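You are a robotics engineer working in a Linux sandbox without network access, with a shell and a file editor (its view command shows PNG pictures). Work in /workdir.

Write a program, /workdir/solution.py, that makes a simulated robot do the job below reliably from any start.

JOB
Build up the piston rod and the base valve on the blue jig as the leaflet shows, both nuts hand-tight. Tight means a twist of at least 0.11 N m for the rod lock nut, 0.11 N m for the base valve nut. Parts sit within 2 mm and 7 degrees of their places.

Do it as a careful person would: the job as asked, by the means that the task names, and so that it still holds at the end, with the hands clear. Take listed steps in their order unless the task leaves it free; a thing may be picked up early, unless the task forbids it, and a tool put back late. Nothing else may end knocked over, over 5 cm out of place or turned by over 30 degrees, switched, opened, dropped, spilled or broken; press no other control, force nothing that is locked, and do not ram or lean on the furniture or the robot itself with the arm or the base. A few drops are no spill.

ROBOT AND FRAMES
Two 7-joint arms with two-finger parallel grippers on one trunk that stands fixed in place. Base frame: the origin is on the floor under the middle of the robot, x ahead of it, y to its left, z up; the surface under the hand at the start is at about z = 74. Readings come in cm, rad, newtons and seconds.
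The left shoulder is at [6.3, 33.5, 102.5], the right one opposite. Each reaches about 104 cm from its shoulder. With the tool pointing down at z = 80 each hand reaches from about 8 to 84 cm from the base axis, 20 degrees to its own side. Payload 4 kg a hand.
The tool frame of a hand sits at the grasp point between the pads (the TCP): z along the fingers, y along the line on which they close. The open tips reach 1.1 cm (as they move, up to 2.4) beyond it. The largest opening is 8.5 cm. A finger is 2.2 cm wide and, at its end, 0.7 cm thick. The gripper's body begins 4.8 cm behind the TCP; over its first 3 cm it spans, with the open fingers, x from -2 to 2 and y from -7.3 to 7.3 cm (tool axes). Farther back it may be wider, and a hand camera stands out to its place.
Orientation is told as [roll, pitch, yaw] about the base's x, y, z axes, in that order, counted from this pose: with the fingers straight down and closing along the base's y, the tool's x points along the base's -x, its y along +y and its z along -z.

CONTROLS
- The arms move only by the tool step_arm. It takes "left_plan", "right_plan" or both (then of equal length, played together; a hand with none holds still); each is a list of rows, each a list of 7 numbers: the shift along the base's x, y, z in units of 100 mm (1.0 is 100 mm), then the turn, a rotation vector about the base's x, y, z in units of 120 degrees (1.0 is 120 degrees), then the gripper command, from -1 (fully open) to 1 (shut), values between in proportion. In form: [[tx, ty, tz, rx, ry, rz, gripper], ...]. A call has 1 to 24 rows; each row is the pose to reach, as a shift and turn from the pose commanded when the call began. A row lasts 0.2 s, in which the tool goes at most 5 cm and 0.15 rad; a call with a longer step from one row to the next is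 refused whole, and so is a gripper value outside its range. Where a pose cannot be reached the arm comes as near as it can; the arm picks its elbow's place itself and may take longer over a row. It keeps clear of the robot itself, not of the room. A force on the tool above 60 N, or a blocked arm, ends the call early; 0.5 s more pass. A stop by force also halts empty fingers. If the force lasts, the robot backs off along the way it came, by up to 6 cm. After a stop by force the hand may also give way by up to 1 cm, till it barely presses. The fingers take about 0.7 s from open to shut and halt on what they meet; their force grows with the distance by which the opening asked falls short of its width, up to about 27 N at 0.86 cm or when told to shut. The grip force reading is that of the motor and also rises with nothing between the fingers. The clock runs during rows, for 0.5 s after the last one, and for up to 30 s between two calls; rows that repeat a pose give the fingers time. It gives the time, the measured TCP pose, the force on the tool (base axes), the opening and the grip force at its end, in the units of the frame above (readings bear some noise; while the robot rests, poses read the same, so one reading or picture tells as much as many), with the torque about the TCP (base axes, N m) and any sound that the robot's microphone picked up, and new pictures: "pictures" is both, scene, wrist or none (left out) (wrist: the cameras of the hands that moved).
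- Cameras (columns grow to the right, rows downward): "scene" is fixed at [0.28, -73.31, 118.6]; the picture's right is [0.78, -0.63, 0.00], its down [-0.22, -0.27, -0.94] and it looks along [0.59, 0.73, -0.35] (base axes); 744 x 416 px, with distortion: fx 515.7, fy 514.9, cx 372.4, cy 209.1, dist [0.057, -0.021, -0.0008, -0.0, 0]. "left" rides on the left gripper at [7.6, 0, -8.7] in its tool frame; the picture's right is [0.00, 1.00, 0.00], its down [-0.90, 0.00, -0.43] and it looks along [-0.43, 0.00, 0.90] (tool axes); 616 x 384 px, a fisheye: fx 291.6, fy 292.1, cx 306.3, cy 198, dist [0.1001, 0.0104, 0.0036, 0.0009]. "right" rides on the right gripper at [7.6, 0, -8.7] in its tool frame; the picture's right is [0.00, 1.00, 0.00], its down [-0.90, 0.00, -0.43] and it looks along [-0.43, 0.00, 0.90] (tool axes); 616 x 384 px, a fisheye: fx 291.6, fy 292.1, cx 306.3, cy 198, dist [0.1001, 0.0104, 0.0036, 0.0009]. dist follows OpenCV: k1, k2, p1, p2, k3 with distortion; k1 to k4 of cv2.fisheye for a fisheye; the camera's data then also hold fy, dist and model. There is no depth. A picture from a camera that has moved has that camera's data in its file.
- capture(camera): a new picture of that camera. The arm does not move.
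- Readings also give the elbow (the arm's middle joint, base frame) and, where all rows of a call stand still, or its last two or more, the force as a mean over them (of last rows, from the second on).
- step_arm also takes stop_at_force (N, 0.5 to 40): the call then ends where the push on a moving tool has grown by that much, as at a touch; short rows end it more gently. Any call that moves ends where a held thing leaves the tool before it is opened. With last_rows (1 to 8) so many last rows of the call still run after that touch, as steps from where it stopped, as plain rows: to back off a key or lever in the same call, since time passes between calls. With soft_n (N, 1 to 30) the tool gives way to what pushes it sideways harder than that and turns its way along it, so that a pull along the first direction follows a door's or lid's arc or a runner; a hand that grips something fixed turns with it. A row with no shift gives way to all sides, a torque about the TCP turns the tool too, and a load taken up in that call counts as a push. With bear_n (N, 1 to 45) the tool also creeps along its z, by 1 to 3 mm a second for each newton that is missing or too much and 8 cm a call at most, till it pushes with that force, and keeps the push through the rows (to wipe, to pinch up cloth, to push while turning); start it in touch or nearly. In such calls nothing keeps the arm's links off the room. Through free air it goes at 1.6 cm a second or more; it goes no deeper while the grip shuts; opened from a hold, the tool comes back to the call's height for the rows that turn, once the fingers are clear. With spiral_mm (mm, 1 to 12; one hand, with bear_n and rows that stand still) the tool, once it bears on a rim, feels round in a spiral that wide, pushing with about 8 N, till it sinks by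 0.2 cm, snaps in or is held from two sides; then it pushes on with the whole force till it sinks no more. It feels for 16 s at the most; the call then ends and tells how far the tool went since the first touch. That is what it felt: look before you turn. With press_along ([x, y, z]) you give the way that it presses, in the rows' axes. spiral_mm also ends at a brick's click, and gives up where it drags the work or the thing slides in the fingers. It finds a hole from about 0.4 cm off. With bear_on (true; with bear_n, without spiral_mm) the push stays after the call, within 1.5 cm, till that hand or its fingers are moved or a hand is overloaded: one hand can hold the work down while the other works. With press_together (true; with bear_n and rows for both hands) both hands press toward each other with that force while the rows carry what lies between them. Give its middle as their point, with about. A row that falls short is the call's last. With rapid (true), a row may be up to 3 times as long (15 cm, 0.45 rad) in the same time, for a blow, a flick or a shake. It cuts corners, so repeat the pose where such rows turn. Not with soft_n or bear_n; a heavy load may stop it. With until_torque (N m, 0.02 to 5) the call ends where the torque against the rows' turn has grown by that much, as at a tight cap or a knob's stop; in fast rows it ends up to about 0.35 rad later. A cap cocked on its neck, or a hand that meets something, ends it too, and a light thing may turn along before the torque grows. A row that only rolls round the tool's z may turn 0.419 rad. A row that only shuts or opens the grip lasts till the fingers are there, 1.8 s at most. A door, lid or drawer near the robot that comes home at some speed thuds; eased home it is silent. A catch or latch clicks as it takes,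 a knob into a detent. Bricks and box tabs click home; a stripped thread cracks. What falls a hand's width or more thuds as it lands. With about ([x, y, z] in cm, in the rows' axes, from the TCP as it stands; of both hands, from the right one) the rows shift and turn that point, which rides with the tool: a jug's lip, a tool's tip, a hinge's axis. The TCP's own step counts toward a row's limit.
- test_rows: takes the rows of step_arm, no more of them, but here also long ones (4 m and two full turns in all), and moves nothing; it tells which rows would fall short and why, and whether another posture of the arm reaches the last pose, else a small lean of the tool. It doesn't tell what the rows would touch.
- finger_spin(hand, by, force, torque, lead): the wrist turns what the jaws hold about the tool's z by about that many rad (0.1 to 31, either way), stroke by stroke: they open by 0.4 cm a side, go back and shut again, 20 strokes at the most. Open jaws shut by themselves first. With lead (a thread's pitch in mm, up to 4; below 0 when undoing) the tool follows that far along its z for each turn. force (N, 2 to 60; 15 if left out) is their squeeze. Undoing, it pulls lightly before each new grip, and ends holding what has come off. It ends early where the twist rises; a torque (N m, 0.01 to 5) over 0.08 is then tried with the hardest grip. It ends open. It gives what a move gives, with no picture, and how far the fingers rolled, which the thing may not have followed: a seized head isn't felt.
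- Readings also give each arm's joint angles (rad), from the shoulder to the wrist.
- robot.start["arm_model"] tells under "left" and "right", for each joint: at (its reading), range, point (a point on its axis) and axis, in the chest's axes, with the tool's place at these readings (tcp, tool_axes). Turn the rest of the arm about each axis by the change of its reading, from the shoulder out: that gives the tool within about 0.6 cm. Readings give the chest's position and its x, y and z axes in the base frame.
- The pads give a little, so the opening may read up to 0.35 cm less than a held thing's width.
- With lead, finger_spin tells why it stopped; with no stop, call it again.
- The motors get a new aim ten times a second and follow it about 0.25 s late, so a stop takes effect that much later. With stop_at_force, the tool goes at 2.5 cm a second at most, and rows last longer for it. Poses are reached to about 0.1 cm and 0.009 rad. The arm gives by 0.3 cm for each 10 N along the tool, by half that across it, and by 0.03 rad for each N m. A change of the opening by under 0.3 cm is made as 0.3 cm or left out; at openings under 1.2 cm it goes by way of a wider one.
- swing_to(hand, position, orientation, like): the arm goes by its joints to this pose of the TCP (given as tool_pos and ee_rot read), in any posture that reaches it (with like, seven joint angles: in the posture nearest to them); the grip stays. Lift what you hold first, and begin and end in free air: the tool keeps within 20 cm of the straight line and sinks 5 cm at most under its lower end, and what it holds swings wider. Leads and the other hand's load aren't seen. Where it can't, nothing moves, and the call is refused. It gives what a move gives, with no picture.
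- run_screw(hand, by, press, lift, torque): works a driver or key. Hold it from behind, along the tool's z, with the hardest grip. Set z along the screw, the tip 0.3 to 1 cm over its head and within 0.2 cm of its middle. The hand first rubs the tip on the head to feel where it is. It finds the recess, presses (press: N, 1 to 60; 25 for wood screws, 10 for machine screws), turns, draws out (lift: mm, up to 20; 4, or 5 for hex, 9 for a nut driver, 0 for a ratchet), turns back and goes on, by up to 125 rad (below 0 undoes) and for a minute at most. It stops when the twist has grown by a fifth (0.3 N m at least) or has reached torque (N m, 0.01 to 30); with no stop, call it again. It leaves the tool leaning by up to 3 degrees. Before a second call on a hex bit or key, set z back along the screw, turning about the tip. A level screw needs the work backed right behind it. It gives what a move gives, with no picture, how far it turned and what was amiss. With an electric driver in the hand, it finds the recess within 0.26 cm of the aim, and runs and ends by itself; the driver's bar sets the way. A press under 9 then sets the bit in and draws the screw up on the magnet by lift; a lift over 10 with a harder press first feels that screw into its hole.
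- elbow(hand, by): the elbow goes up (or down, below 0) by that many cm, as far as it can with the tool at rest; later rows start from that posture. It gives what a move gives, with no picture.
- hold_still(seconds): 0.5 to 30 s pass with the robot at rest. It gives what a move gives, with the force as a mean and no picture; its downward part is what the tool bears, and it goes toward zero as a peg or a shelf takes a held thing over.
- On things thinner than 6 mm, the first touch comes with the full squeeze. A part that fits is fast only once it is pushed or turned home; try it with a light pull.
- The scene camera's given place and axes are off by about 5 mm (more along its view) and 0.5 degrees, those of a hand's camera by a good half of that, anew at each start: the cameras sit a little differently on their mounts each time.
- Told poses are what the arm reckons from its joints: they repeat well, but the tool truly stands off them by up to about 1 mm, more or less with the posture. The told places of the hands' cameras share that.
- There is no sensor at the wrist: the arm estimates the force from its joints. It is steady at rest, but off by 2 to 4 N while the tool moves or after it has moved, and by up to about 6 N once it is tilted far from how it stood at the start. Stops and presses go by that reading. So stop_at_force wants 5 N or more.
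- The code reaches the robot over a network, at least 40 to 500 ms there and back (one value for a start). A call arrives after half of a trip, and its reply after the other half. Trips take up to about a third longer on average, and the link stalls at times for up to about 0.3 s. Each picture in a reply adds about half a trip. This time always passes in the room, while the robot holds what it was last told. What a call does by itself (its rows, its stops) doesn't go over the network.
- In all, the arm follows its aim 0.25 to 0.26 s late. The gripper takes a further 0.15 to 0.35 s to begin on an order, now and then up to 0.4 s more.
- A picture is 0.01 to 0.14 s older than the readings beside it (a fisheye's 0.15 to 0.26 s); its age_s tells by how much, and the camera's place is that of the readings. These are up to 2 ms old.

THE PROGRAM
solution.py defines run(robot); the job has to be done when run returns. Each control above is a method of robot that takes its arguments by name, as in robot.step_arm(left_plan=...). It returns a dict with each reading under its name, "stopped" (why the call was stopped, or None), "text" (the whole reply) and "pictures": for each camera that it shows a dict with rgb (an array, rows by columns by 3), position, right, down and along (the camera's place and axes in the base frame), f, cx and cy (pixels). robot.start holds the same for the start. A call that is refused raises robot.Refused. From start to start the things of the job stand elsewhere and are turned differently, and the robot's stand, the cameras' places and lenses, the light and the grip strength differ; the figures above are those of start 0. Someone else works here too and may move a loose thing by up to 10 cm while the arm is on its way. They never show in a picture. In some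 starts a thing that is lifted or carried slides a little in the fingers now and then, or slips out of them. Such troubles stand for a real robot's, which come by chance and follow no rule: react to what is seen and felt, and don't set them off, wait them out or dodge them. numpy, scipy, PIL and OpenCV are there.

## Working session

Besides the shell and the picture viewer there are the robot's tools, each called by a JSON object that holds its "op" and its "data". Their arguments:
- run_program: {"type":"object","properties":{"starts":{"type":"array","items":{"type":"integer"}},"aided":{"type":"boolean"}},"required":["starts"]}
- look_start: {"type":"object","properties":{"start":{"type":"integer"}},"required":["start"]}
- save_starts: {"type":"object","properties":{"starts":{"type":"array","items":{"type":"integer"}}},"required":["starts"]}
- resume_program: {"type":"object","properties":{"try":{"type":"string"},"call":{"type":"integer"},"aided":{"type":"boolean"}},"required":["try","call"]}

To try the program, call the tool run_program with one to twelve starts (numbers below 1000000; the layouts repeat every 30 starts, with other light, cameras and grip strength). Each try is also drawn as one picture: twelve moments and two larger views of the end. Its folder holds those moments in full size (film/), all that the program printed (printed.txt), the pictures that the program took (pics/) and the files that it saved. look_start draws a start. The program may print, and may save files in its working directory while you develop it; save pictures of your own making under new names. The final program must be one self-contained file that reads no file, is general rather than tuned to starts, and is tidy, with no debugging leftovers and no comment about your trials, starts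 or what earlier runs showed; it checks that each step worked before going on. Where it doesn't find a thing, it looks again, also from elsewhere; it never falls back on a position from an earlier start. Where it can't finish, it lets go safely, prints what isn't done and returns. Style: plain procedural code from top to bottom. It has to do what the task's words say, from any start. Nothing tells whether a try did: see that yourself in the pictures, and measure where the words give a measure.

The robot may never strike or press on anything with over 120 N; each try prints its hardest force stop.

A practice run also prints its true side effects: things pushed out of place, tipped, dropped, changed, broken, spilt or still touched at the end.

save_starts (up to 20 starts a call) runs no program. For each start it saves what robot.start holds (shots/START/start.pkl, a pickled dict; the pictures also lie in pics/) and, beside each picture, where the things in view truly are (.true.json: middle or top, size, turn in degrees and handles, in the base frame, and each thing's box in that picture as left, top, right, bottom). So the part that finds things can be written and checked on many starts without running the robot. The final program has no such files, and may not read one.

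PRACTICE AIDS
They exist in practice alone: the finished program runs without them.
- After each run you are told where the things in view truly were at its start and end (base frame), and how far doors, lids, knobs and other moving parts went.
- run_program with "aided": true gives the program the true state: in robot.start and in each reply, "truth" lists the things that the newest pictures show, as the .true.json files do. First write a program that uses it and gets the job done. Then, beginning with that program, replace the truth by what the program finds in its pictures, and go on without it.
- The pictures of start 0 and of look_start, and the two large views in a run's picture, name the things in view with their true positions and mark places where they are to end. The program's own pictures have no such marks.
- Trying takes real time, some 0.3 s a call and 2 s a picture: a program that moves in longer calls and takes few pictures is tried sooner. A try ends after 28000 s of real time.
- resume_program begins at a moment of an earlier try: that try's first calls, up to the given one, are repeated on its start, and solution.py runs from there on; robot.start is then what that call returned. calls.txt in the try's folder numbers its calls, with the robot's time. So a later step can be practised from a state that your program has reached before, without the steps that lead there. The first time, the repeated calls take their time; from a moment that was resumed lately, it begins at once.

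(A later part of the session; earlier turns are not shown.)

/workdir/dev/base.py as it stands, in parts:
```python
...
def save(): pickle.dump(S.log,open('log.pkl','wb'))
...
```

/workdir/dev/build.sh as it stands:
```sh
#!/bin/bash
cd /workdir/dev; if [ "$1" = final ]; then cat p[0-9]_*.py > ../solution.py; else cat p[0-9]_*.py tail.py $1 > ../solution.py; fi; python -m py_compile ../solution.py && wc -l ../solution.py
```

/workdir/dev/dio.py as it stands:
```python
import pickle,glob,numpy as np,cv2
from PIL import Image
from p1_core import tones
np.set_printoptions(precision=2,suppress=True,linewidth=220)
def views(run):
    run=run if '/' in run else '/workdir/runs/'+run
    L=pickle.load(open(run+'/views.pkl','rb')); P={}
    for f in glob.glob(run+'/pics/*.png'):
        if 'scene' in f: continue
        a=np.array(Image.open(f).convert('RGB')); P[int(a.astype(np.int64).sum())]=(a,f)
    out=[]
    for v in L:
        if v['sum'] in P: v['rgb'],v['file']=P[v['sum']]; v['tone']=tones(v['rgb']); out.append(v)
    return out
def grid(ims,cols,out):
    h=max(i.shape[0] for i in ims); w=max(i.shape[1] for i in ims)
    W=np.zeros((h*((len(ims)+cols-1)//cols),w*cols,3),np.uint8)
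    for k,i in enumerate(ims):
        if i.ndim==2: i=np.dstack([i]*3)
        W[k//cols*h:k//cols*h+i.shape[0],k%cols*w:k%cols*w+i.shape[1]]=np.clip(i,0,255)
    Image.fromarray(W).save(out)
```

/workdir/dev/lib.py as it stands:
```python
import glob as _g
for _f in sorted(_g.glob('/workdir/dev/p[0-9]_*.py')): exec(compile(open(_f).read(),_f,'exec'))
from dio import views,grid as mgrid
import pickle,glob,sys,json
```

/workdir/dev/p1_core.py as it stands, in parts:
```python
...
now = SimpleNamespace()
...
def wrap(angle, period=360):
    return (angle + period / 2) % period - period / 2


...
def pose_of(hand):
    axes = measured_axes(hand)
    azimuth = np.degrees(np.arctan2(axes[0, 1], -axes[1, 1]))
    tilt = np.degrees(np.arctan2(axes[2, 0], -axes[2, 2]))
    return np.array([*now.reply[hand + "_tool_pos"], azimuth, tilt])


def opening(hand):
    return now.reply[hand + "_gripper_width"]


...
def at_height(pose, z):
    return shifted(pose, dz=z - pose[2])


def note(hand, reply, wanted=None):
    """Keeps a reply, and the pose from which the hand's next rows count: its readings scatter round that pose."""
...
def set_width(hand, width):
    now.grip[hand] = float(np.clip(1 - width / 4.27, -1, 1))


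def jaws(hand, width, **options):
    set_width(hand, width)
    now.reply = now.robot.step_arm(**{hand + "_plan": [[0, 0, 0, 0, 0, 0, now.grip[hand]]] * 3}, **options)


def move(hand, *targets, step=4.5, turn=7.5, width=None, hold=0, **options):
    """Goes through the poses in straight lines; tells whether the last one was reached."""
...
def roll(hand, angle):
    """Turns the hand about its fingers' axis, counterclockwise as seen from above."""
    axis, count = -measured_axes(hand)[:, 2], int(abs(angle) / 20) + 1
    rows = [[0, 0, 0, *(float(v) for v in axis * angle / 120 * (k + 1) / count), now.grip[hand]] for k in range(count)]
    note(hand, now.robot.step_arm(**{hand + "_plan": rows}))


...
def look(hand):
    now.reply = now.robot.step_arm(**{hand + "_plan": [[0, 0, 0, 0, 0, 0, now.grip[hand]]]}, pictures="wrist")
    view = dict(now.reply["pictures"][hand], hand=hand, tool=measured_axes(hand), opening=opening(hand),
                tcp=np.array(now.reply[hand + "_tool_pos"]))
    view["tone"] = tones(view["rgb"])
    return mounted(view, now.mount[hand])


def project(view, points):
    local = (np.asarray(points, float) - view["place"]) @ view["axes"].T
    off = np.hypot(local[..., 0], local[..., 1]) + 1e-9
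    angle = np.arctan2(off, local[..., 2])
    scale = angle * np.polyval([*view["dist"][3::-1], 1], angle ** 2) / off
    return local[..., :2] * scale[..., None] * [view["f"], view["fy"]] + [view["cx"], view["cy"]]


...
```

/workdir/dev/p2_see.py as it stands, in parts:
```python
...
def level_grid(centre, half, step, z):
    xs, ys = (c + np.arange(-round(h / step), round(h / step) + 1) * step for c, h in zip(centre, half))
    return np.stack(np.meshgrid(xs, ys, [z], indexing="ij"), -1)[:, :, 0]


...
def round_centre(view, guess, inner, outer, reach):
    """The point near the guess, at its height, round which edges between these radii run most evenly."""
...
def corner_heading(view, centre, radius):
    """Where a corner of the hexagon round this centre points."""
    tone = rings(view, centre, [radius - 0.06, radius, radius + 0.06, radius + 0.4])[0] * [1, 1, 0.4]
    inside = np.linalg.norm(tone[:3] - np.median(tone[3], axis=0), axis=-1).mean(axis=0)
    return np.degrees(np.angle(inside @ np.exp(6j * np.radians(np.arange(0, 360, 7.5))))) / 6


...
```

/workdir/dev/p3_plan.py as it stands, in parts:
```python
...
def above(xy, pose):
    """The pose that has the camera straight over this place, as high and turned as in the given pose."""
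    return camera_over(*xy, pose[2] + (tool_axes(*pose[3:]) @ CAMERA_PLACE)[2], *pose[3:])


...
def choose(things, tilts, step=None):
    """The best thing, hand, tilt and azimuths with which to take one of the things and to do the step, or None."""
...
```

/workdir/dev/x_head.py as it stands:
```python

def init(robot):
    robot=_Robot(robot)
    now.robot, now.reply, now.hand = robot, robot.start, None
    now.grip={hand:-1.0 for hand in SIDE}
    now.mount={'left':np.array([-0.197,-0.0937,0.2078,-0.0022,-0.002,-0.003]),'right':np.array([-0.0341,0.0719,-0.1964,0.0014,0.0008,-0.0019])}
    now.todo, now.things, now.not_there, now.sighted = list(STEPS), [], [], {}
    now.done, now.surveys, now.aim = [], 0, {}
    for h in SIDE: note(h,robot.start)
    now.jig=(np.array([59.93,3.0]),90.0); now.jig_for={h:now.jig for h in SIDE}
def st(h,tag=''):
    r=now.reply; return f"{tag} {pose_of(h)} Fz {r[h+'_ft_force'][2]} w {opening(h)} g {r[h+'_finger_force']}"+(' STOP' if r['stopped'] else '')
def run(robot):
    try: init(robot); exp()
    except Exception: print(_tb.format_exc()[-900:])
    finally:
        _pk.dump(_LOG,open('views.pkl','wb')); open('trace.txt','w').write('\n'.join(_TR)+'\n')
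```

```bash
cd /workdir; for s in 247 252; do echo == $s; awk '/>screw_on/{f=1} f' runs/026_start$s/trace.txt | cut -c1-200 | head -28 | sed -n '1,5p;17,28p'; done; echo; grep -A16 ">wedge" runs/026_start245/trace.txt | cut -c1-150 | head -34 | grep -vE "sight|choose|strang"
```

```text
== 247
 550 1048.3  >screw_on (<rod lock nut [71.97 24.01] left t0 -28/-30 post [59.98  7.49]>,(rod lock nut,rod,19.70))
 552 1053.2   lower! left want [ 59.98   7.49  96.59 -29.94   0.  ] at [ 59.95   7.47  97.02 -30.29  -0.4 ] F [-0.5, 0.4, 1.4] w 1.67 g 18.7 stopped in row 17 (left hand): the force on the tool change
 553 1053.2   spin [60.03, 7.5, 97.0] yaw 30 F [-0.4, 0.0, 1.2] w 2.64 ['fingers rolled: 2.094', 'strokes: 2']
 556 1064.0   spin [59.97, 7.46, 96.93] yaw 30 F [-0.5, 0.7, 1.7] w 2.64 ['fingers rolled: 2.094', 'strokes: 2']
 559 1076.2   spin [59.99, 7.47, 96.93] yaw 30 F [0.9, 0.4, 0.8] w 2.64 ['fingers rolled: 2.094', 'strokes: 2']
 595 1213.7   spin [60.0, 7.51, 96.37] yaw 30 F [0.4, 0.3, 1.3] w 2.64 ['fingers rolled: 2.094', 'strokes: 2']
 598 1225.0   spin [59.97, 7.44, 96.29] yaw 30 F [-1.1, 0.5, 0.9] w 2.64 ['fingers rolled: 2.094', 'strokes: 2']
 601 1236.8   spin [60.02, 7.51, 96.31] yaw 30 F [-0.5, -0.3, 0.6] w 2.64 ['fingers rolled: 2.094', 'strokes: 2']
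 604 1248.3   spin [59.98, 7.49, 96.29] yaw 30 F [-0.5, -0.5, 0.1] w 2.64 ['fingers rolled: 2.094', 'strokes: 2']
 607 1259.7   spin [60.0, 7.46, 96.27] yaw 133 F [-1.6, -0.5, 0.9] w 2.64 ['fingers rolled: 0.192', 'strokes: 2', 'stopped: the twist at the wrist rose to the torque asked for']
 610 1273.5   spin [59.91, 7.45, 96.21] yaw 13 F [-1.6, -0.3, 1.0] w 2.64 ['fingers rolled: 2.094', 'strokes: 2']
 613 1286.5   spin [59.99, 7.48, 96.09] yaw 72 F [0.2, -0.6, 1.2] w 2.64 ['fingers rolled: 2.094', 'strokes: 5']
 616 1320.4   spin [59.95, 7.46, 96.14] yaw 12 F [-0.2, -1.0, 1.0] w 2.64 ['fingers rolled: 2.094', 'strokes: 4']
 619 1347.4   spin [60.07, 7.55, 96.19] yaw 11 F [-0.6, -0.2, -0.2] w 2.68 ['fingers rolled: 2.094', 'strokes: 4']
 622 1375.2   spin [59.99, 7.46, 96.1] yaw 8 F [0.6, 0.0, 0.4] w 2.75 ['fingers rolled: 2.094', 'strokes: 5']
 625 1409.6   spin [59.85, 7.41, 96.02] yaw 7 F [0.4, -0.7, 0.4] w 2.64 ['fingers rolled: 2.094', 'strokes: 4']
 628 1437.3   spin [59.93, 7.45, 96.0] yaw 7 F [-0.6, -0.7, 2.7] w 2.68 ['fingers rolled: 2.094', 'strokes: 4']
== 252
 494  945.3  >screw_on (<rod lock nut [70.22 20.23] left t0 -31/-30 post [60.07  7.44]>,(rod lock nut,rod,19.70))
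 496  950.1   lower! left want [ 60.07   7.44  96.59 -29.95   0.  ] at [ 60.11   7.43  97.13 -29.77  -0.11] F [0.6, -0.8, -0.8] w 1.68 g 18.6 stopped in row 17 (left hand): the force on the tool chang
 497  950.1   spin [59.92, 7.5, 97.07] yaw 30 F [2.4, -0.5, -1.1] w 2.65 ['fingers rolled: 2.094', 'strokes: 2']
 500  961.1   spin [59.98, 7.46, 97.02] yaw 30 F [1.2, -1.0, -1.6] w 2.65 ['fingers rolled: 2.094', 'strokes: 2']
 503  972.6   spin [59.97, 7.53, 96.98] yaw 30 F [-1.1, 0.7, 1.1] w 2.65 ['fingers rolled: 2.094', 'strokes: 2']
 539 1111.8   spin [59.93, 7.43, 96.53] yaw 30 F [0.7, 0.9, -1.5] w 2.65 ['fingers rolled: 2.094', 'strokes: 2']
 542 1123.2   spin [59.94, 7.44, 96.34] yaw 30 F [0.7, 0.2, 0.1] w 2.65 ['fingers rolled: 2.094', 'strokes: 2']
 545 1134.7   spin [59.94, 7.42, 96.4] yaw 30 F [0.4, -0.5, 2.0] w 2.65 ['fingers rolled: 2.094', 'strokes: 2']
 548 1146.2   spin [59.95, 7.41, 96.41] yaw 30 F [1.5, -0.3, -0.5] w 2.73 ['fingers rolled: 2.094', 'strokes: 2']
 551 1157.7   spin [60.04, 7.45, 96.38] yaw 140 F [-0.1, 1.0, 0.0] w 2.85 ['fingers rolled: 0.035', 'strokes: 2', 'stopped: the twist at the wrist rose to the torque asked for']
 554 1170.9   spin [59.91, 7.37, 96.35] yaw 20 F [0.8, 0.8, 0.7] w 2.65 ['fingers rolled: 2.094', 'strokes: 2']
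 557 1183.8   spin [59.99, 7.42, 96.32] yaw 64 F [0.6, -1.5, 1.1] w 2.69 ['fingers rolled: 0.995', 'strokes: 5', 'stopped: the twist at the wrist rose to the torque asked for']
 560 1216.6   spin [59.97, 7.55, 96.34] yaw 125 F [1.0, -1.6, 0.7] w 2.89 ['fingers rolled: 2.094', 'strokes: 3']
 563 1235.8   spin [60.0, 7.48, 96.21] yaw 5 F [0.7, -1.1, -0.7] w 2.85 ['fingers rolled: 2.094', 'strokes: 2']
 566 1248.2   spin [59.96, 7.52, 96.15] yaw 5 F [1.3, -0.2, -0.2] w 2.85 ['fingers rolled: 2.094', 'strokes: 2']
 569 1260.9   spin [60.03, 7.57, 96.19] yaw 5 F [0.0, -0.5, 1.3] w 2.85 ['fingers rolled: 2.094', 'strokes: 2']
 572 1273.2   spin [60.0, 7.55, 96.05] yaw 5 F [0.2, -1.0, 0.3] w 2.85 ['fingers rolled: 2.094', 'strokes: 2']

 600 1286.8    >wedge (right,[ 67.83 -16.92  76.55  20.     0.  ])
 601 1287.8     lower right want [ 67.83 -16.92  76.9   20.     0.  ] at [ 67.84 -16.89  76.92  20.09  -0.11] F [0.2, 1.1, -0.5] w 2.0 g 0.1 
 602 1288.6     lower right want [ 67.83 -16.92  76.85  20.     0.  ] at [ 67.85 -16.88  76.95  20.09  -0.11] F [0.2, 1.0, -0.5] w 2.0 g 0.2 
 603 1289.4     lower right want [ 67.83 -16.92  76.8   20.     0.  ] at [ 67.85 -16.87  76.86  20.09  -0.11] F [0.1, 0.7, -0.7] w 2.0 g 0.0 
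 604 1290.2     lower right want [ 67.83 -16.92  76.75  20.     0.  ] at [ 67.83 -16.92  76.72  19.8    0.23] F [1.0, 0.3, -1.0] w 2.0 g 0.1 
 605 1291.0     lower right want [ 67.83 -16.92  76.7   20.     0.  ] at [ 67.83 -16.93  76.71  19.8    0.23] F [1.1, 0.3, -0.8] w 2.0 g 0.1 
 606 1291.8     lower right want [ 67.83 -16.92  76.65  20.     0.  ] at [ 67.86 -16.91  76.63  19.8    0.23] F [0.8, 0.1, -0.5] w 2.0 g 0.3 
 607 1292.6     lower right want [ 67.83 -16.92  76.6   20.     0.  ] at [ 67.84 -16.91  76.62  19.8    0.23] F [0.8, 0.1, -0.5] w 2.0 g 0.5 
 608 1293.6     lower right want [ 67.83 -16.92  76.55  20.     0.  ] at [ 67.86 -16.9   76.58  19.8    0.23] F [0.8, 0.1, 0.3] w 2.0 g 1.2 
 609 1295.0     lower right want [ 67.83 -16.92  76.5   20.     0.  ] at [ 67.88 -16.89  76.8   19.92   0.  ] F [1.0, 1.2, 3.7] w 1.83 g 19.9 
 609 1295.0    wedge  -> None
 610 1295.7    move! right want [ 67.83 -16.92  78.55  20.     0.  ] at [ 67.8  -16.96  76.88  19.92  -0.29] F [-0.7, -0.2, -1.2] w 2.24 stopped in ro
 612 1297.9     face_share (view,cone spring,[ 67.77 -16.91],79.37) -> 0.00
 612 1297.9    holds (<cone spring [ 67.83 -16.92] right t0 20/30 post [ 59.98 -12.45]>) -> False
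 612 1297.9   grasp  -> False
--
 618 1311.2    >wedge (right,[ 67.82 -16.85  76.55  20.     0.  ])
 619 1312.2     lower right want [ 67.82 -16.85  76.9   20.     0.  ] at [ 67.84 -16.85  76.95  19.92  -0.29] F [0.2, 0.5, -0.4] w 1.96 g 0.2 
 620 1313.0     lower right want [ 67.82 -16.85  76.85  20.     0.  ] at [ 67.84 -16.86  76.95  19.92  -0.29] F [0.2, 0.5, -0.3] w 1.96 g 0.0 
 621 1313.9     lower right want [ 67.82 -16.85  76.8   20.     0.  ] at [ 67.88 -16.83  76.78  20.32   0.11] F [-0.4, 0.4, -0.9] w 1.96 g 0.0 
 622 1314.7     lower right want [ 67.82 -16.85  76.75  20.     0.  ] at [ 67.86 -16.81  76.73  20.32   0.  ] F [-0.4, 0.3, -0.7] w 1.96 g 0.0 
 623 1315.5     lower right want [ 67.82 -16.85  76.7   20.     0.  ] at [ 67.86 -16.81  76.73  20.32   0.  ] F [-0.5, 0.3, -0.7] w 1.96 g 0.1 
 624 1316.3     lower right want [ 67.82 -16.85  76.65  20.     0.  ] at [ 67.76 -16.9   76.65  19.8    0.  ] F [-0.3, -0.4, -0.6] w 1.96 g 0.0 
 625 1317.1     lower right want [ 67.82 -16.85  76.6   20.     0.  ] at [ 67.87 -16.81  76.59  19.8    0.  ] F [-0.3, -0.7, 0.1] w 1.96 g 0.4 
 626 1317.9     lower right want [ 67.82 -16.85  76.55  20.     0.  ] at [ 67.86 -16.8   76.56  19.8    0.  ] F [-0.4, -0.5, -0.1] w 2.0 g 0.6 
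 627 1318.7     lower right want [ 67.82 -16.85  76.5   20.     0.  ] at [ 67.78 -16.86  76.54  20.26   0.11] F [-0.1, -0.6, 0.2] w 2.0 g 0.5 
 628 1319.5     lower right want [ 67.82 -16.85  76.45  20.     0.  ] at [ 67.78 -16.87  76.52  20.26   0.  ] F [-0.3, -0.8, 1.2] w 2.04 g 0.7 
 628 1319.5    wedge  -> None
 631 1323.5     face_share (view,cone spring,[ 67.83 -16.87],79.36) -> 0.06
 631 1323.5    holds (<cone spring [ 67.82 -16.85] right t0 20/30 post [ 59.98 -12.45]>) -> False
 631 1323.5   grasp  -> False
```

```bash
cd /workdir; for s in 247:rod.seal 247:large.disc 249:striker 252:striker 250:banded; do echo == $s; awk -v p=">fit ..${s#*:}" '$0~p{f=1} f{print} /fit  -> False/{if(f)exit}' runs/026_start${s%:*}/trace.txt | grep -vE "choose|>take|take  |strangers|sight|part_centre" | cut -c1-190 | tail -11; done; grep -c "heard" runs/026*/trace.txt
```

```text
== 247:rod.seal
 124  233.5 >fit ((rod seal,rod,7.80))
 128  245.2   face_share (view,rod seal,[68.87 21.54],74.00) -> 1.00
 128  245.2   >grasp (<rod seal [68.87 21.54] left t38 -10/-30 post [60.02  7.51]>)
 132  253.5    holds (<rod seal [68.87 21.54] left t38 -10/-30 post [60.02  7.51]>) -> True
 134  257.0    holds (<rod seal [68.87 21.54] left t38 -10/-30 post [60.02  7.51]>) -> True
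 134  257.0   grasp  -> True
 136  259.7  text swing_to ['heard: thud', 'stopped (left hand): the held thing left the tool; the commanded pose is now the measured one']
 138  264.7  holds (<rod seal [68.87 21.54] left t38 -10/-30 post [60.02  7.51]>) -> False
 138  264.7 fit  -> False
== 247:large.disc
 347  663.5 >fit ((large disc,rod,16.40))
 350  671.0   face_share (view,large disc,[ 60.94 -19.45],75.90) -> 1.00
 350  671.0   >grasp (<large disc [ 60.94 -19.45] right t38 20/40 post [59.79  7.38]>)
 354  678.4    holds (<large disc [ 60.94 -19.45] right t38 20/40 post [59.79  7.38]>) -> True
 356  681.5    holds (<large disc [ 60.94 -19.45] right t38 20/40 post [59.79  7.38]>) -> True
 356  681.5   grasp  -> True
 357  681.5  text step_arm ['heard: thud']
 357  683.1  move! right want [ 60.71 -19.87 106.    20.    38.  ] at [ 60.7  -19.91  98.22  20.32  38.22] F [3.0, -1.6, -1.6] w 1.67 stopped in row 6 (right hand): the held thing left the t
 360  687.6  holds (<large disc [ 60.94 -19.45] right t38 20/40 post [59.79  7.38]>) -> False
 360  687.6 fit  -> False
== 249:striker
  87  166.4 >fit ((striker cap,rod,6.80))
  91  179.4   face_share (view,striker cap,[72.41  4.43],74.00) -> 1.00
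  91  179.4   >grasp (<striker cap [72.41  4.43] left t3 -10/-180 post None>)
  95  187.5    holds (<striker cap [72.41  4.43] left t3 -10/-180 post None>) -> True
  97  190.7    holds (<striker cap [72.41  4.43] left t3 -10/-180 post None>) -> True
  97  190.7   grasp  -> True
  97  190.7  >set_down (<striker cap [72.41  4.43] left t3 -10/-180 post None>)
 104  209.3  set_down  -> None
 104  209.3 fit  -> False
== 252:striker
  85  167.1 >fit ((striker cap,rod,6.80))
  88  172.9   face_share (view,striker cap,[40.22 36.24],74.00) -> 1.00
  88  172.9   >grasp (<striker cap [40.22 36.24] right t38 60/40 post [59.8   7.39]>)
  92  181.5    holds (<striker cap [40.22 36.24] right t38 60/40 post [59.8   7.39]>) -> True
  94  184.8    holds (<striker cap [40.22 36.24] right t38 60/40 post [59.8   7.39]>) -> True
  94  184.8   grasp  -> True
  96  186.8  text swing_to ['heard: thud', 'stopped (right hand): the held thing left the tool; the commanded pose is now the measured one']
  98  191.7  holds (<striker cap [40.22 36.24] right t38 60/40 post [59.8   7.39]>) -> False
  98  191.7 fit  -> False
== 250:banded
 323  603.1 >fit ((banded piston,rod,16.65))
 326  607.8   face_share (view,banded piston,[53.14 12.96],74.00) -> 1.00
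 326  607.8   >grasp (<banded piston [53.14 12.96] right t38 40/30 post [65.02  7.58]>)
 330  616.2    holds (<banded piston [53.14 12.96] right t38 40/30 post [65.02  7.58]>) -> True
 332  619.3    holds (<banded piston [53.14 12.96] right t38 40/30 post [65.02  7.58]>) -> True
 332  619.3   grasp  -> True
 333  619.3  text step_arm ['heard: thud']
 333  620.8  move! right want [ 52.67  12.57 106.    40.    38.  ] at [52.66 12.51 97.17 40.03 37.87] F [1.0, 1.7, -0.7] w 2.18 stopped in row 5 (right hand): the held thing left the tool; t
 336  624.5  holds (<banded piston [53.14 12.96] right t38 40/30 post [65.02  7.58]>) -> False
 336  624.5 fit  -> False
runs/026_start241/trace.txt:0
runs/026_start242/trace.txt:0
runs/026_start243/trace.txt:1
runs/026_start244/trace.txt:2
runs/026_start245/trace.txt:2
runs/026_start246/trace.txt:7
runs/026_start247/trace.txt:2
runs/026_start248/trace.txt:1
runs/026_start249/trace.txt:1
runs/026_start250/trace.txt:1
runs/026_start251/trace.txt:0
runs/026_start252/trace.txt:1
```

```bash
cd /workdir
for s in 247 250 252; do grep -E "stock |part_centre|face_share|>grasp" runs/026_start$s/trace.txt | awk -v s=$s '(s==247&&$1>=138&&$1<=185)||(s==247&&$1>=360&&$1<=395)||(s==250&&$1>=336&&$1<=370)||(s==252&&$1>=98&&$1<=135)' | cut -c1-520; echo; done
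cd dev; cat > e20.py <<'E'
from lib import *
ims=[]
def crop(v,xy,z,half=3,n=200):
    g=level_grid(xy,(half,half),2*half/n,z)[::-1,::-1]; p=project(v,g).astype(np.float32)
    return cv2.remap(v['rgb'],p[...,0],p[...,1],cv2.INTER_CUBIC)
for run,name,lo,hi in (('026_start247','rod seal',124,185),('026_start252','striker cap',85,135),('026_start250','banded piston',323,370),('026_start247','large valve disc',347,395)):
    V=[v for v in views(run) if lo<=v['call']<=hi]
    for v in V:
        T=[t for t in (v['truth'] or []) if t['name']==name]
        if v['tag']=='take' or v is V[-1]: print(run,v['call'],v['tag'],[ {k:x for k,x in t.items() if k not in('box','name')} for t in T][:1])
E
python e20.py | cut -c1-250
```

```text
 166  312.3   take_stock ((view,view,view,view,view,view,view,view)) -> True
 166  312.3   stock spacer sleeve[39.25 -3.31] spring collar[46.53  6.14] banded piston[49.41 21.22] rebound bumper[49.55 -7.86] cone spring[52.89  3.14] valve bolt[55.51 26.92] rod seal[61.76 19.16] base valve nut[68.53  4.8 ] top-out spring[71.31 -8.03] guide bush[71.41 11.3 ] valve body[ 72.33 -33.05] rod lock nut[81.83 24.87] large disc[ 61.69 -30.85] stop plate[ 56.1  -31.04] large disc[ 61.5  -25.25] small disc[ 55.9  -25.45] large disc[ 61.3  -19.66] small disc[ 55.71 -19.85] board ([ 58.7  -25.35],92) leafl
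 170  327.9   part_centre (view,rod seal,[61.76 19.16],74.00,0.84) -> [61.69 19.25]
 170  327.9   face_share (view,rod seal,[61.69 19.25],74.00) -> 1.00
 170  327.9   >grasp (<rod seal [61.69 19.25] left t38 -10/-30 post [60.02  7.51]>)
 180  346.5   part_centre (view,rod seal,[54.79 10.58],95.79,0.60) -> [54.74 10.61]
 389  742.2   take_stock ((view,view,view,view,view,view,view,view)) -> True
 389  742.2   stock spacer sleeve[39.15 -3.38] banded piston[49.38 21.27] cone spring[52.89  3.21] valve bolt[55.49 26.95] base valve nut[68.53  4.7 ] valve body[ 72.25 -33.09] rod lock nut[81.91 24.79] large disc[ 61.39 -30.55] large disc[ 61.2  -24.95] small disc[ 55.6  -25.15] board ([ 58.4  -25.05],92) leaflet (77.45,-33.45,9.45)
 392  753.2   part_centre (view,large disc,[ 61.2  -24.95],75.90,0.84) -> [ 61.16 -25.02]
 392  753.2   face_share (view,large disc,[ 61.16 -25.02],75.90) -> 1.00
 392  753.2   >grasp (<large disc [ 61.16 -25.02] right t38 20/40 post [59.79  7.38]>)

 365  675.3   take_stock ((view,view,view,view,view,view,view,view)) -> True
 365  675.3   stock cone spring[46.56 -7.82] spacer sleeve[48.79  7.42] valve body[ 55.24 -13.69] base valve nut[ 62.31 -25.5 ] valve bolt[72.96 -5.49] rod lock nut[81.95 21.77] large disc[ 76.88 -31.34] large disc[ 76.49 -25.75] small disc[ 70.91 -26.15] board ([ 73.7  -25.95],94) leaflet (81.50,-28.95,13.95)

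 127  248.6   take_stock ((view,view,view,view,view,view,view,view)) -> True
 127  248.6   stock base valve nut[44.45 -7.21] striker cap[46.41 29.54] spacer sleeve[46.87  3.31] banded piston[50.01 -5.91] cone spring[ 52.86 -24.04] top-out spring[54.04  3.47] valve bolt[ 55.78 -12.4 ] guide bush[59.49 17.21] spring collar[67.27 25.87] rod lock nut[70.11 20.23] valve body[70.82 -4.27] rod seal[86.46 25.87] rebound bumper[88.91 18.52] large disc[ 68.5  -25.29] stop plate[ 63.31 -23.19] large disc[ 70.6 -20.1] small disc[ 65.4 -18. ] large disc[ 72.69 -14.91] small disc[ 67.5  -12.81] board ([ 

026_start247 128 take [{'centre': [68.9, 21.6, 74.4], 'size': [3.6, 3.6, 0.9], 'yaw': -42.0, 'tilt': 0, 'foot_top_z': [74.0, 74.9]}]
026_start247 170 take []
026_start247 180 offset_in_hand [{'centre': [54.8, 10.6, 96.2], 'size': [3.6, 3.6, 0.9], 'yaw': 114.0, 'tilt': 180, 'foot_top_z': [95.8, 96.7]}]
026_start252 88 take [{'centre': [40.3, 36.4, 74.5], 'size': [4.4, 4.4, 1.0], 'yaw': -41.0, 'tilt': 0, 'foot_top_z': [74.0, 75.0]}]
026_start252 132 sight [{'centre': [46.4, 29.6, 74.5], 'size': [4.4, 4.4, 1.0], 'yaw': -57.0, 'tilt': 0, 'foot_top_z': [74.0, 75.0]}]
026_start250 326 take [{'centre': [53.2, 13.0, 74.7], 'size': [3.2, 3.2, 1.5], 'yaw': 159.0, 'tilt': 0, 'foot_top_z': [74.0, 75.5]}]
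026_start250 369 survey [{'centre': [54.6, 12.4, 75.6], 'size': [3.2, 3.2, 1.5], 'yaw': 75.0, 'tilt': 90, 'foot_top_z': [73.4, 77.8]}]
026_start247 350 take [{'centre': [61.2, -19.4, 76.0], 'size': [2.7, 2.7, 0.2], 'yaw': -88.0, 'tilt': 0, 'foot_top_z': [75.9, 76.1]}]
026_start247 392 take [{'centre': [59.8, -21.6, 74.9], 'size': [2.7, 2.7, 0.2], 'yaw': -49.0, 'tilt': 180, 'foot_top_z': [74.8, 75.0]}]
```

```bash
cd /workdir/dev; cat >> lib.py <<'E'
from PIL import Image
def crop(v,xy,z,half=3,n=200):
    g=level_grid(xy,(half,half),2*half/n,z)[::-1,::-1][:n,:n]; p=project(v,g).astype(np.float32)
    return cv2.remap(v['rgb'],p[...,0],p[...,1],cv2.INTER_CUBIC)
def label(im,s):
    im=np.ascontiguousarray(im); cv2.putText(im,s,(2,11),0,.38,(255,255,0),1); return im
E
cat > e20.py <<'E'
from lib import *
V=views('026_start247'); ims=[]
for c,xy,z in ((128,(68.9,21.55),74.9),(170,(61.7,19.25),74.9),(392,(59.8,-21.6),75)):
    v=[v for v in V if v['call']==c][0]; ims.append(crop(v,xy,z,3,300))
W=views('026_start250')
for v in sorted([v for v in W if 336<v['call']<366],key=lambda v:np.linalg.norm(v['place'][:2]-(54.6,12.4)))[:1]: ims.append(crop(v,(54.6,12.4),75.6,3,300))
mgrid(ims,4,'/tmp/a.png')
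# leaflet
best=sorted([v for v in V if v['tag']=='survey'],key=lambda v:np.linalg.norm(v['place'][:2]-(60,-6)))[0]
print(best['place'],best['file'])
E
python e20.py; ls ../start0/pics ../shots | head -20
```

```text
[ 55.08 -11.81 116.84] /workdir/runs/026_start247/pics/826_right.png
../shots:
0
1
10
11
12
13
14
15
16
17
18
19
2
20
21
22
23
24
25
```

View /tmp/a.png

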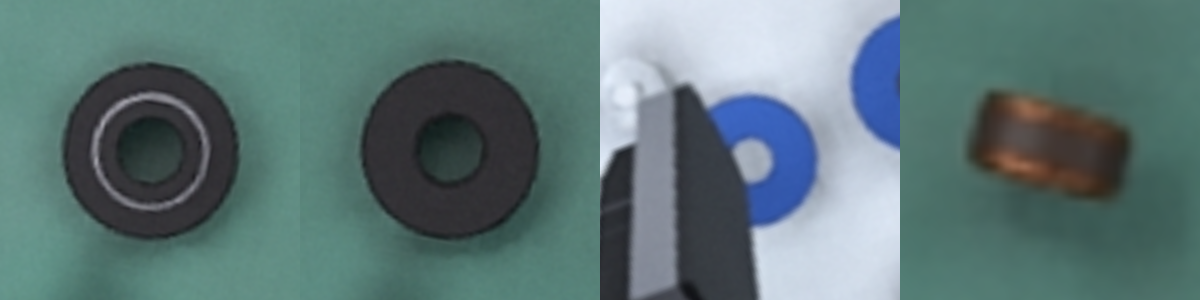

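```bash
cd /workdir/dev; cat > e21.py <<'E'
from lib import *
V=views('026_start251')+views('026_start250')
# leaflet plane: foot x, leaning back
import re
def rect(v,foot,y0,y1,ang=62):
    s=np.linspace(31,0,880)[:,None]; y=np.linspace(y1,y0,1240)[None]
    P=np.stack(np.broadcast_arrays(foot+s*np.cos(np.radians(ang)),y,74+s*np.sin(np.radians(ang))),-1)
    p=project(v,P).astype(np.float32); ok=((p[...,0]>0)&(p[...,0]<616)&(p[...,1]>0)&(p[...,1]<230)).mean()
    return cv2.remap(v['rgb'],p[...,0],p[...,1],cv2.INTER_CUBIC),ok,np.ptp(p[...,0])
W=views('026_start250'); R=[(rect(v,81.5,-29.5,14.5),v) for v in W if v['tag'] in('survey','sight','calibrate','offset_in_hand','')]
R.sort(key=lambda r:-r[0][1]**3*r[0][2]); print([(round(r[0][1],2),round(r[0][2]),r[1]['call']) for r in R[:4]])
Image.fromarray(R[0][0][0]).save('/tmp/a.png')
E
python e21.py; ls ../runs/026_start250/film | head -20
```

```text
[(np.float64(0.98), 517, 389), (np.float64(0.98), 517, 557), (np.float64(0.97), 518, 473), (np.float64(0.97), 521, 641)]
00_0s.png
01_35s.png
02_86s.png
03_127s.png
04_201s.png
05_284s.png
06_441s.png
07_610s.png
08_763s.png
09_894s.png
10_1106s.png
11_1260s.png
```

View /tmp/a.png

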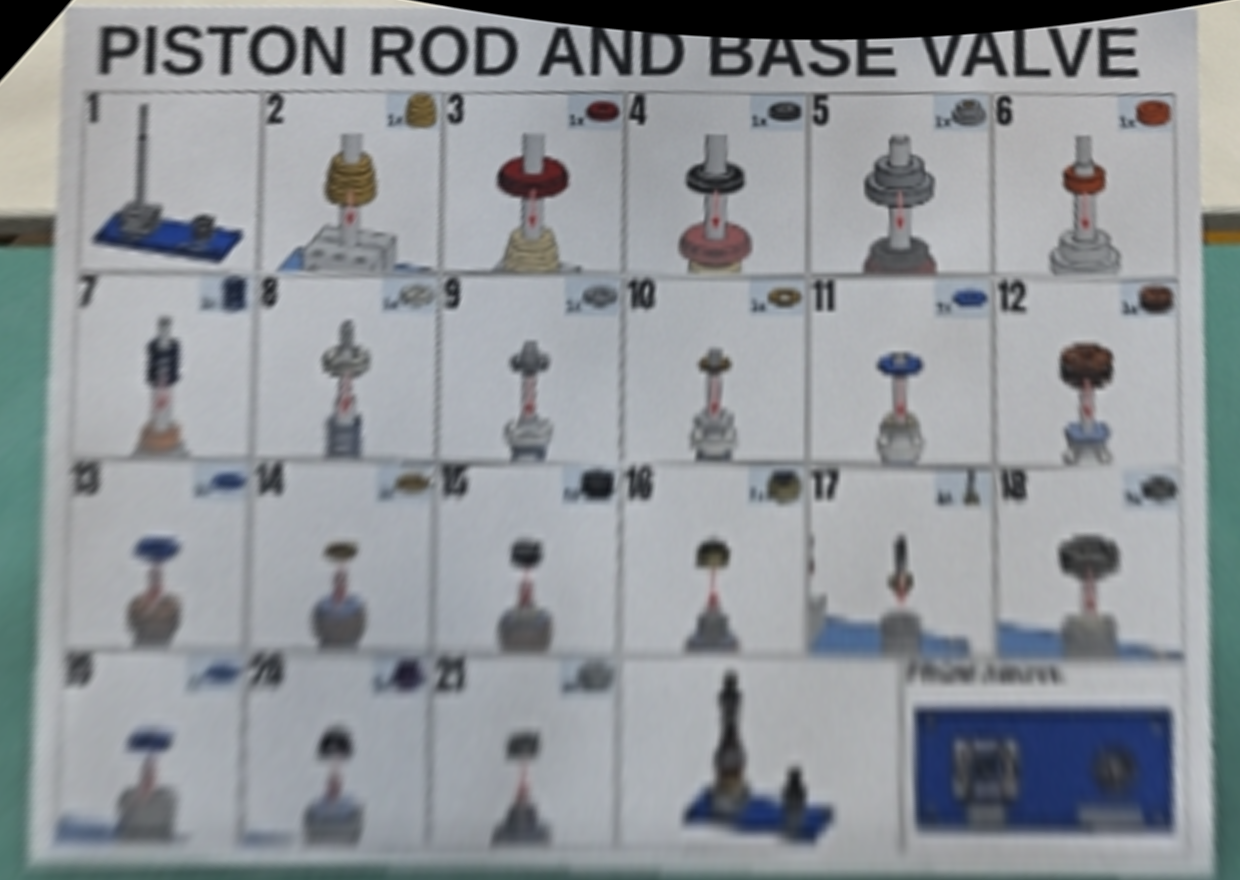

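```bash
cd /workdir; grep -E "spin|screw_on" runs/026_start252/trace.txt | tail -8 | cut -c1-150; for s in 243 244 245 246 248 249 251; do echo $s $(grep -c " spin" runs/026_start$s/trace.txt); grep " spin" runs/026_start$s/trace.txt | grep -B1 -A1 twist | sed -E 's/F \[[^]]*\]//; s/stopped: the twist.*/TW/; s/fingers rolled//' | cut -c12-120 | head -8; done; cd dev; cat > e21.py <<'E'
from lib import *
ims=[]
for r in ('026_start247','026_start252','026_start251','026_start244'):
    V=[v for v in views(r) if v['tag']=='fit' and v['step'][0]=='rod lock nut']
    v=V[0]; xy=[x for k,x in v['sighted'].items() if k[1]=='rod'][-1]
    p=project(v,[*xy,94]).astype(int); ims.append(cv2.resize(v['rgb'][p[1]-37:p[1]+38,p[0]-37:p[0]+38],None,fx=4,fy=4,interpolation=cv2.INTER_CUBIC))
mgrid(ims,4,'/tmp/a.png')
E
python e21.py
```

```text
 569 1260.9   spin [60.03, 7.57, 96.19] yaw 5 F [0.0, -0.5, 1.3] w 2.85 ['fingers rolled: 2.094', 'strokes: 2']
 572 1273.2   spin [60.0, 7.55, 96.05] yaw 5 F [0.2, -1.0, 0.3] w 2.85 ['fingers rolled: 2.094', 'strokes: 2']
 575 1284.7   spin [60.02, 7.58, 96.11] yaw 5 F [0.8, 0.3, 1.0] w 2.81 ['fingers rolled: 2.094', 'strokes: 2']
 578 1297.1   spin [59.93, 7.51, 95.99] yaw 5 F [1.3, -1.4, 1.3] w 2.81 ['fingers rolled: 2.094', 'strokes: 2']
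 581 1309.1   spin [59.84, 7.47, 96.05] yaw 5 F [-0.6, -0.5, 0.3] w 2.81 ['fingers rolled: 2.094', 'strokes: 2']
 584 1321.1   spin [59.83, 7.44, 96.06] yaw 5 F [1.7, -2.2, 0.4] w 2.77 ['fingers rolled: 2.094', 'strokes: 2']
 587 1333.2   spin [59.97, 7.53, 96.03] yaw 5 F [0.7, 0.2, -0.5] w 2.65 ['fingers rolled: 2.094', 'strokes: 2']
 589 1346.1  screw_on  -> False
243 20
   spin [60.04, -2.45, 96.37] yaw 30  w 2.6 [': 2.094', 'strokes: 2']
   spin [59.91, -2.41, 96.33] yaw 137  w 2.6 [': 0.035', 'strokes: 2', 'TW
   spin [59.91, -2.4, 96.33] yaw 133  w 2.6 [': 0.035', 'strokes: 2', 'TW
244 19
   spin [60.05, 17.56, 96.26] yaw 40  w 2.64 [': 2.094', 'strokes: 2']
   spin [60.02, 17.54, 96.28] yaw 119  w 2.64 [': 1.518', 'strokes: 3', 'TW
   spin [60.06, 17.54, 96.28] yaw 175  w 2.64 [': 0.035', 'strokes: 2', 'TW
245 20
   spin [59.98, -2.53, 96.35] yaw 90  w 2.65 [': 2.094', 'strokes: 2']
   spin [59.98, -2.52, 96.25] yaw -162  w 2.84 [': 0.192', 'strokes: 2', 'TW
   spin [60.01, -2.5, 96.29] yaw -163  w 2.65 [': 0.017', 'strokes: 2', 'TW
246 19
   spin [64.98, 2.55, 96.36] yaw 30  w 2.6 [': 2.094', 'strokes: 2']
   spin [65.03, 2.57, 96.39] yaw 131  w 2.6 [': 0.716', 'strokes: 2', 'TW
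   spin [65.06, 2.55, 96.45] yaw 129  w 2.88 [': 0.017', 'strokes: 2', 'TW
248 19
   spin [60.01, -2.48, 96.35] yaw 30  w 2.59 [': 2.094', 'strokes: 2']
   spin [60.01, -2.35, 96.26] yaw 111  w 2.59 [': 1.518', 'strokes: 3', 'TW
   spin [60.08, -2.5, 96.33] yaw 167  w 2.64 [': 0.035', 'strokes: 2', 'TW
249 19
   spin [65.02, 2.58, 96.35] yaw 30  w 2.6 [': 2.094', 'strokes: 2']
   spin [65.02, 2.55, 96.29] yaw 76  w 2.6 [': 1.187', 'strokes: 3', 'TW
   spin [64.99, 2.54, 96.37] yaw 133  w 2.64 [': 0.035', 'strokes: 2', 'TW
251 39
   spin [69.89, 7.46, 96.36] yaw 40  w 2.6 [': 2.094', 'strokes: 2']
   spin [69.8, 7.59, 96.44] yaw 139  w 2.6 [': 0.733', 'strokes: 2', 'TW
   spin [69.8, 7.61, 96.34] yaw 136  w 2.96 [': 0.017', 'strokes: 2', 'TW
   spin [70.04, -2.54, 84.24] yaw 60  w 2.6 [': 2.094', 'strokes: 2']

   spin [69.97, -2.47, 83.63] yaw 60  w 2.6 [': 2.094', 'strokes: 2']
   spin [70.01, -2.43, 83.59] yaw 153  w 2.6 [': 0.209', 'strokes: 2', 'TW
   spin [69.97, -2.51, 83.53] yaw 144  w 2.6 [': 0.035', 'strokes: 2', 'TW
```

View /tmp/a.png

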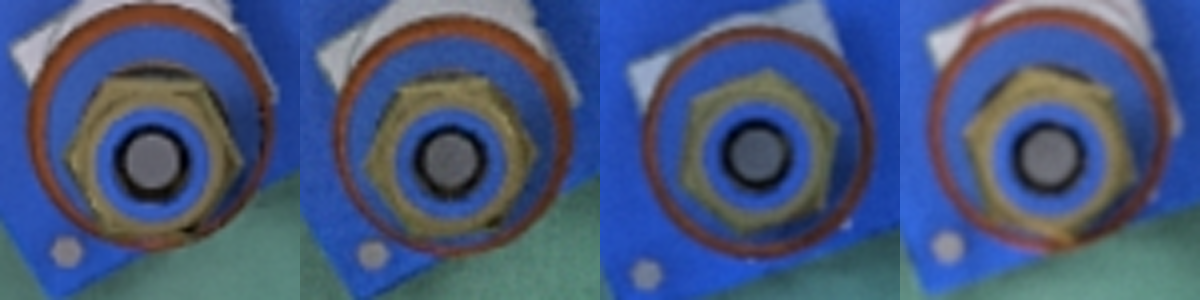

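```bash
cd /workdir; grep -ho "heard[^']*" runs/026*/trace.txt | sort | uniq -c; grep -E " spin" runs/026_start252/trace.txt | sed -n '17,31p' | cut -c1-260; sed -n '548,566p' runs/026_start252/calls.txt; grep -E " spin" runs/026_start245/trace.txt | cut -c1-130 | tail -6;  grep -E " spin" runs/026_start247/trace.txt | cut -c1-130 | tail -7; for s in 241 243 244 245 246 247 248 249 251 252; do echo -n "$s: "; grep -A1 ">screw_on" runs/026_start$s/trace.txt | grep -o "at \[.*g [0-9.]*" | head -1; done
```

```text
     16 heard: thud
      2 heard: thud, thud
 545 1134.7   spin [59.94, 7.42, 96.4] yaw 30 F [0.4, -0.5, 2.0] w 2.65 ['fingers rolled: 2.094', 'strokes: 2']
 548 1146.2   spin [59.95, 7.41, 96.41] yaw 30 F [1.5, -0.3, -0.5] w 2.73 ['fingers rolled: 2.094', 'strokes: 2']
 551 1157.7   spin [60.04, 7.45, 96.38] yaw 140 F [-0.1, 1.0, 0.0] w 2.85 ['fingers rolled: 0.035', 'strokes: 2', 'stopped: the twist at the wrist rose to the torque asked for']
 554 1170.9   spin [59.91, 7.37, 96.35] yaw 20 F [0.8, 0.8, 0.7] w 2.65 ['fingers rolled: 2.094', 'strokes: 2']
 557 1183.8   spin [59.99, 7.42, 96.32] yaw 64 F [0.6, -1.5, 1.1] w 2.69 ['fingers rolled: 0.995', 'strokes: 5', 'stopped: the twist at the wrist rose to the torque asked for']
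 560 1216.6   spin [59.97, 7.55, 96.34] yaw 125 F [1.0, -1.6, 0.7] w 2.89 ['fingers rolled: 2.094', 'strokes: 3']
 563 1235.8   spin [60.0, 7.48, 96.21] yaw 5 F [0.7, -1.1, -0.7] w 2.85 ['fingers rolled: 2.094', 'strokes: 2']
 566 1248.2   spin [59.96, 7.52, 96.15] yaw 5 F [1.3, -0.2, -0.2] w 2.85 ['fingers rolled: 2.094', 'strokes: 2']
 569 1260.9   spin [60.03, 7.57, 96.19] yaw 5 F [0.0, -0.5, 1.3] w 2.85 ['fingers rolled: 2.094', 'strokes: 2']
 572 1273.2   spin [60.0, 7.55, 96.05] yaw 5 F [0.2, -1.0, 0.3] w 2.85 ['fingers rolled: 2.094', 'strokes: 2']
 575 1284.7   spin [60.02, 7.58, 96.11] yaw 5 F [0.8, 0.3, 1.0] w 2.81 ['fingers rolled: 2.094', 'strokes: 2']
 578 1297.1   spin [59.93, 7.51, 95.99] yaw 5 F [1.3, -1.4, 1.3] w 2.81 ['fingers rolled: 2.094', 'strokes: 2']
 581 1309.1   spin [59.84, 7.47, 96.05] yaw 5 F [-0.6, -0.5, 0.3] w 2.81 ['fingers rolled: 2.094', 'strokes: 2']
 584 1321.1   spin [59.83, 7.44, 96.06] yaw 5 F [1.7, -2.2, 0.4] w 2.77 ['fingers rolled: 2.094', 'strokes: 2']
 587 1333.2   spin [59.97, 7.53, 96.03] yaw 5 F [0.7, 0.2, -0.5] w 2.65 ['fingers rolled: 2.094', 'strokes: 2']
548 1154.4 s finger_spin
549 1156.9 s step_arm
550 1157.7 s step_arm
551 1169.2 s finger_spin
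552 1170.1 s step_arm
553 1170.9 s step_arm
554 1180.5 s finger_spin
555 1183.0 s step_arm
556 1183.8 s step_arm
557 1214.2 s finger_spin
558 1215.8 s step_arm
559 1216.6 s step_arm
560 1234.1 s finger_spin
561 1235.0 s step_arm
562 1235.8 s step_arm
563 1244.8 s finger_spin
564 1247.3 s step_arm
565 1248.2 s step_arm
566 1257.6 s finger_spin
 482 1015.4   spin [59.98, -2.55, 96.51] yaw 90 F [-0.2, 0.5, 0.2] w 2.65 ['fingers rolled: 2.094', 'strokes: 2']
 485 1026.8   spin [59.99, -2.57, 96.45] yaw 90 F [0.3, 0.8, -0.9] w 2.65 ['fingers rolled: 2.094', 'strokes: 2']
 488 1038.2   spin [59.96, -2.52, 96.33] yaw 90 F [-0.2, 2.1, -0.5] w 2.65 ['fingers rolled: 2.094', 'strokes: 2']
 491 1049.7   spin [59.98, -2.53, 96.35] yaw 90 F [-0.3, 1.6, -1.1] w 2.65 ['fingers rolled: 2.094', 'strokes: 2']
 494 1062.1   spin [59.98, -2.52, 96.25] yaw -162 F [0.1, 2.4, -0.7] w 2.84 ['fingers rolled: 0.192', 'strokes: 2', 'stopped: the 
 497 1075.5   spin [60.01, -2.5, 96.29] yaw -163 F [0.4, 0.8, -1.1] w 2.65 ['fingers rolled: 0.017', 'strokes: 2', 'stopped: the t
 625 1409.6   spin [59.85, 7.41, 96.02] yaw 7 F [0.4, -0.7, 0.4] w 2.64 ['fingers rolled: 2.094', 'strokes: 4']
 628 1437.3   spin [59.93, 7.45, 96.0] yaw 7 F [-0.6, -0.7, 2.7] w 2.68 ['fingers rolled: 2.094', 'strokes: 4']
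 631 1464.7   spin [59.94, 7.48, 95.95] yaw 5 F [-0.3, -0.4, 1.2] w 2.75 ['fingers rolled: 2.094', 'strokes: 4']
 634 1492.1   spin [59.95, 7.4, 95.98] yaw 62 F [-1.4, -0.5, 0.6] w 2.75 ['fingers rolled: 2.094', 'strokes: 4']
 637 1519.6   spin [59.93, 7.52, 95.97] yaw 3 F [-1.3, -0.4, 1.0] w 2.64 ['fingers rolled: 2.094', 'strokes: 4']
 640 1547.6   spin [59.93, 7.51, 96.03] yaw 2 F [-1.5, -0.2, 1.4] w 2.68 ['fingers rolled: 2.094', 'strokes: 4']
 643 1574.8   spin [59.98, 7.5, 96.02] yaw 49 F [-0.1, -2.9, 0.9] w 2.72 ['fingers rolled: 2.094', 'strokes: 6']
241: 243: at [ 59.96  -2.43  97.1  -30.11   0.  ] F [-0.6, -1.0, 0.1] w 1.68 g 40.6
244: at [ 60.04  17.54  97.   -19.63   0.  ] F [-0.1, 0.4, 1.4] w 1.68 g 28.6
245: at [60.01 -2.48 97.06 30.4   0.  ] F [-0.3, 0.8, -0.2] w 1.68 g 23.4
246: at [ 65.06   2.57  97.12 -29.89  -0.4 ] F [-2.4, -0.8, 1.3] w 1.68 g 34.6
247: at [ 59.95   7.47  97.02 -30.29  -0.4 ] F [-0.5, 0.4, 1.4] w 1.67 g 18.7
248: at [ 60.03  -2.46  97.01 -30.     0.  ] F [-0.2, -3.2, 0.8] w 1.68 g 31.0
249: at [ 64.94   2.54  97.05 -30.    -0.17] F [0.3, 0.5, 0.0] w 1.72 g 35.1
251: at [ 69.82   7.54  97.1  -20.09   2.98] F [-0.7, -1.8, 1.3] w 1.68 g 40.9
252: at [ 60.11   7.43  97.13 -29.77  -0.11] F [0.6, -0.8, -0.8] w 1.68 g 18.6
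```

```bash
cd /workdir/dev; cat > x5.py <<'E'
def exp():
    h='left'; now.mount[h]=np.zeros(6); out=[]; T=lambda: now.reply[h+'_wrist_torque'][2]
    p=pose_of(h); now.grip[h]=1-2.8/4.27
    def corner():
        q=pose_of(h); u=at_height(q,100); move(h,u,above(p[:2],u),width=5,hold=2); v=look(h); c=round_centre(v,[*p[:2],94.5],.2,.5,.12)
        a=corner_heading(v,[*c[:2],94.5],.92); move(h,u,q,width=2.8,hold=2); return a
    out.append(f'start {p} corner {corner():.1f}')
    jaws(h,0); a=''
    for k in range(44):
        roll(h,-3); a+=f' {pose_of(h)[3]:.0f}/{T():.2f}/{opening(h):.2f}'
    out.append(a); jaws(h,2.8); out.append(f'open T {T()}'); roll(h,132); c=corner(); out.append(f'corner {c:.1f}')
    for force,tq in ((60,.18),(60,.18),(15,.18),(60,.22),(60,.25)):
        az=c+60*round(wrap(p[3]-c)/60); move(h,np.r_[p[:2],96.35,az,0],hold=1)
        r=now.robot.finger_spin(hand=h,by=1.047,lead=1.25,torque=tq,force=force); note(h,r); set_width(h,2.8)
        s=f'spin f{force} t{tq} from {az:.0f} to {pose_of(h)[3]:.0f} w {opening(h)} '+' '.join(l for l in r['text'].split('\n') if l.startswith(('fingers','strokes','stopped','heard')))[:70]
        c=corner(); out.append(s+f' corner {c:.1f}')
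    az=c+60*round(wrap(p[3]-c)/60); move(h,np.r_[p[:2],96.35,az,0],hold=1); jaws(h,0); a=f'T0 {T()}'
    for k in range(20):
        roll(h,-1.5); a+=f' {pose_of(h)[3]:.0f}/{T():.2f}/{opening(h):.2f}'
    out.append(a); jaws(h,2.8); out.append(f'open T {T()} corner {corner():.1f}')
    open('o1.txt','w').write('\n'.join(out)+'\n')
E
cat x_head.py x5.py > /tmp/x.py; ./build.sh /tmp/x.py
```

```text
1072 ../solution.py
```

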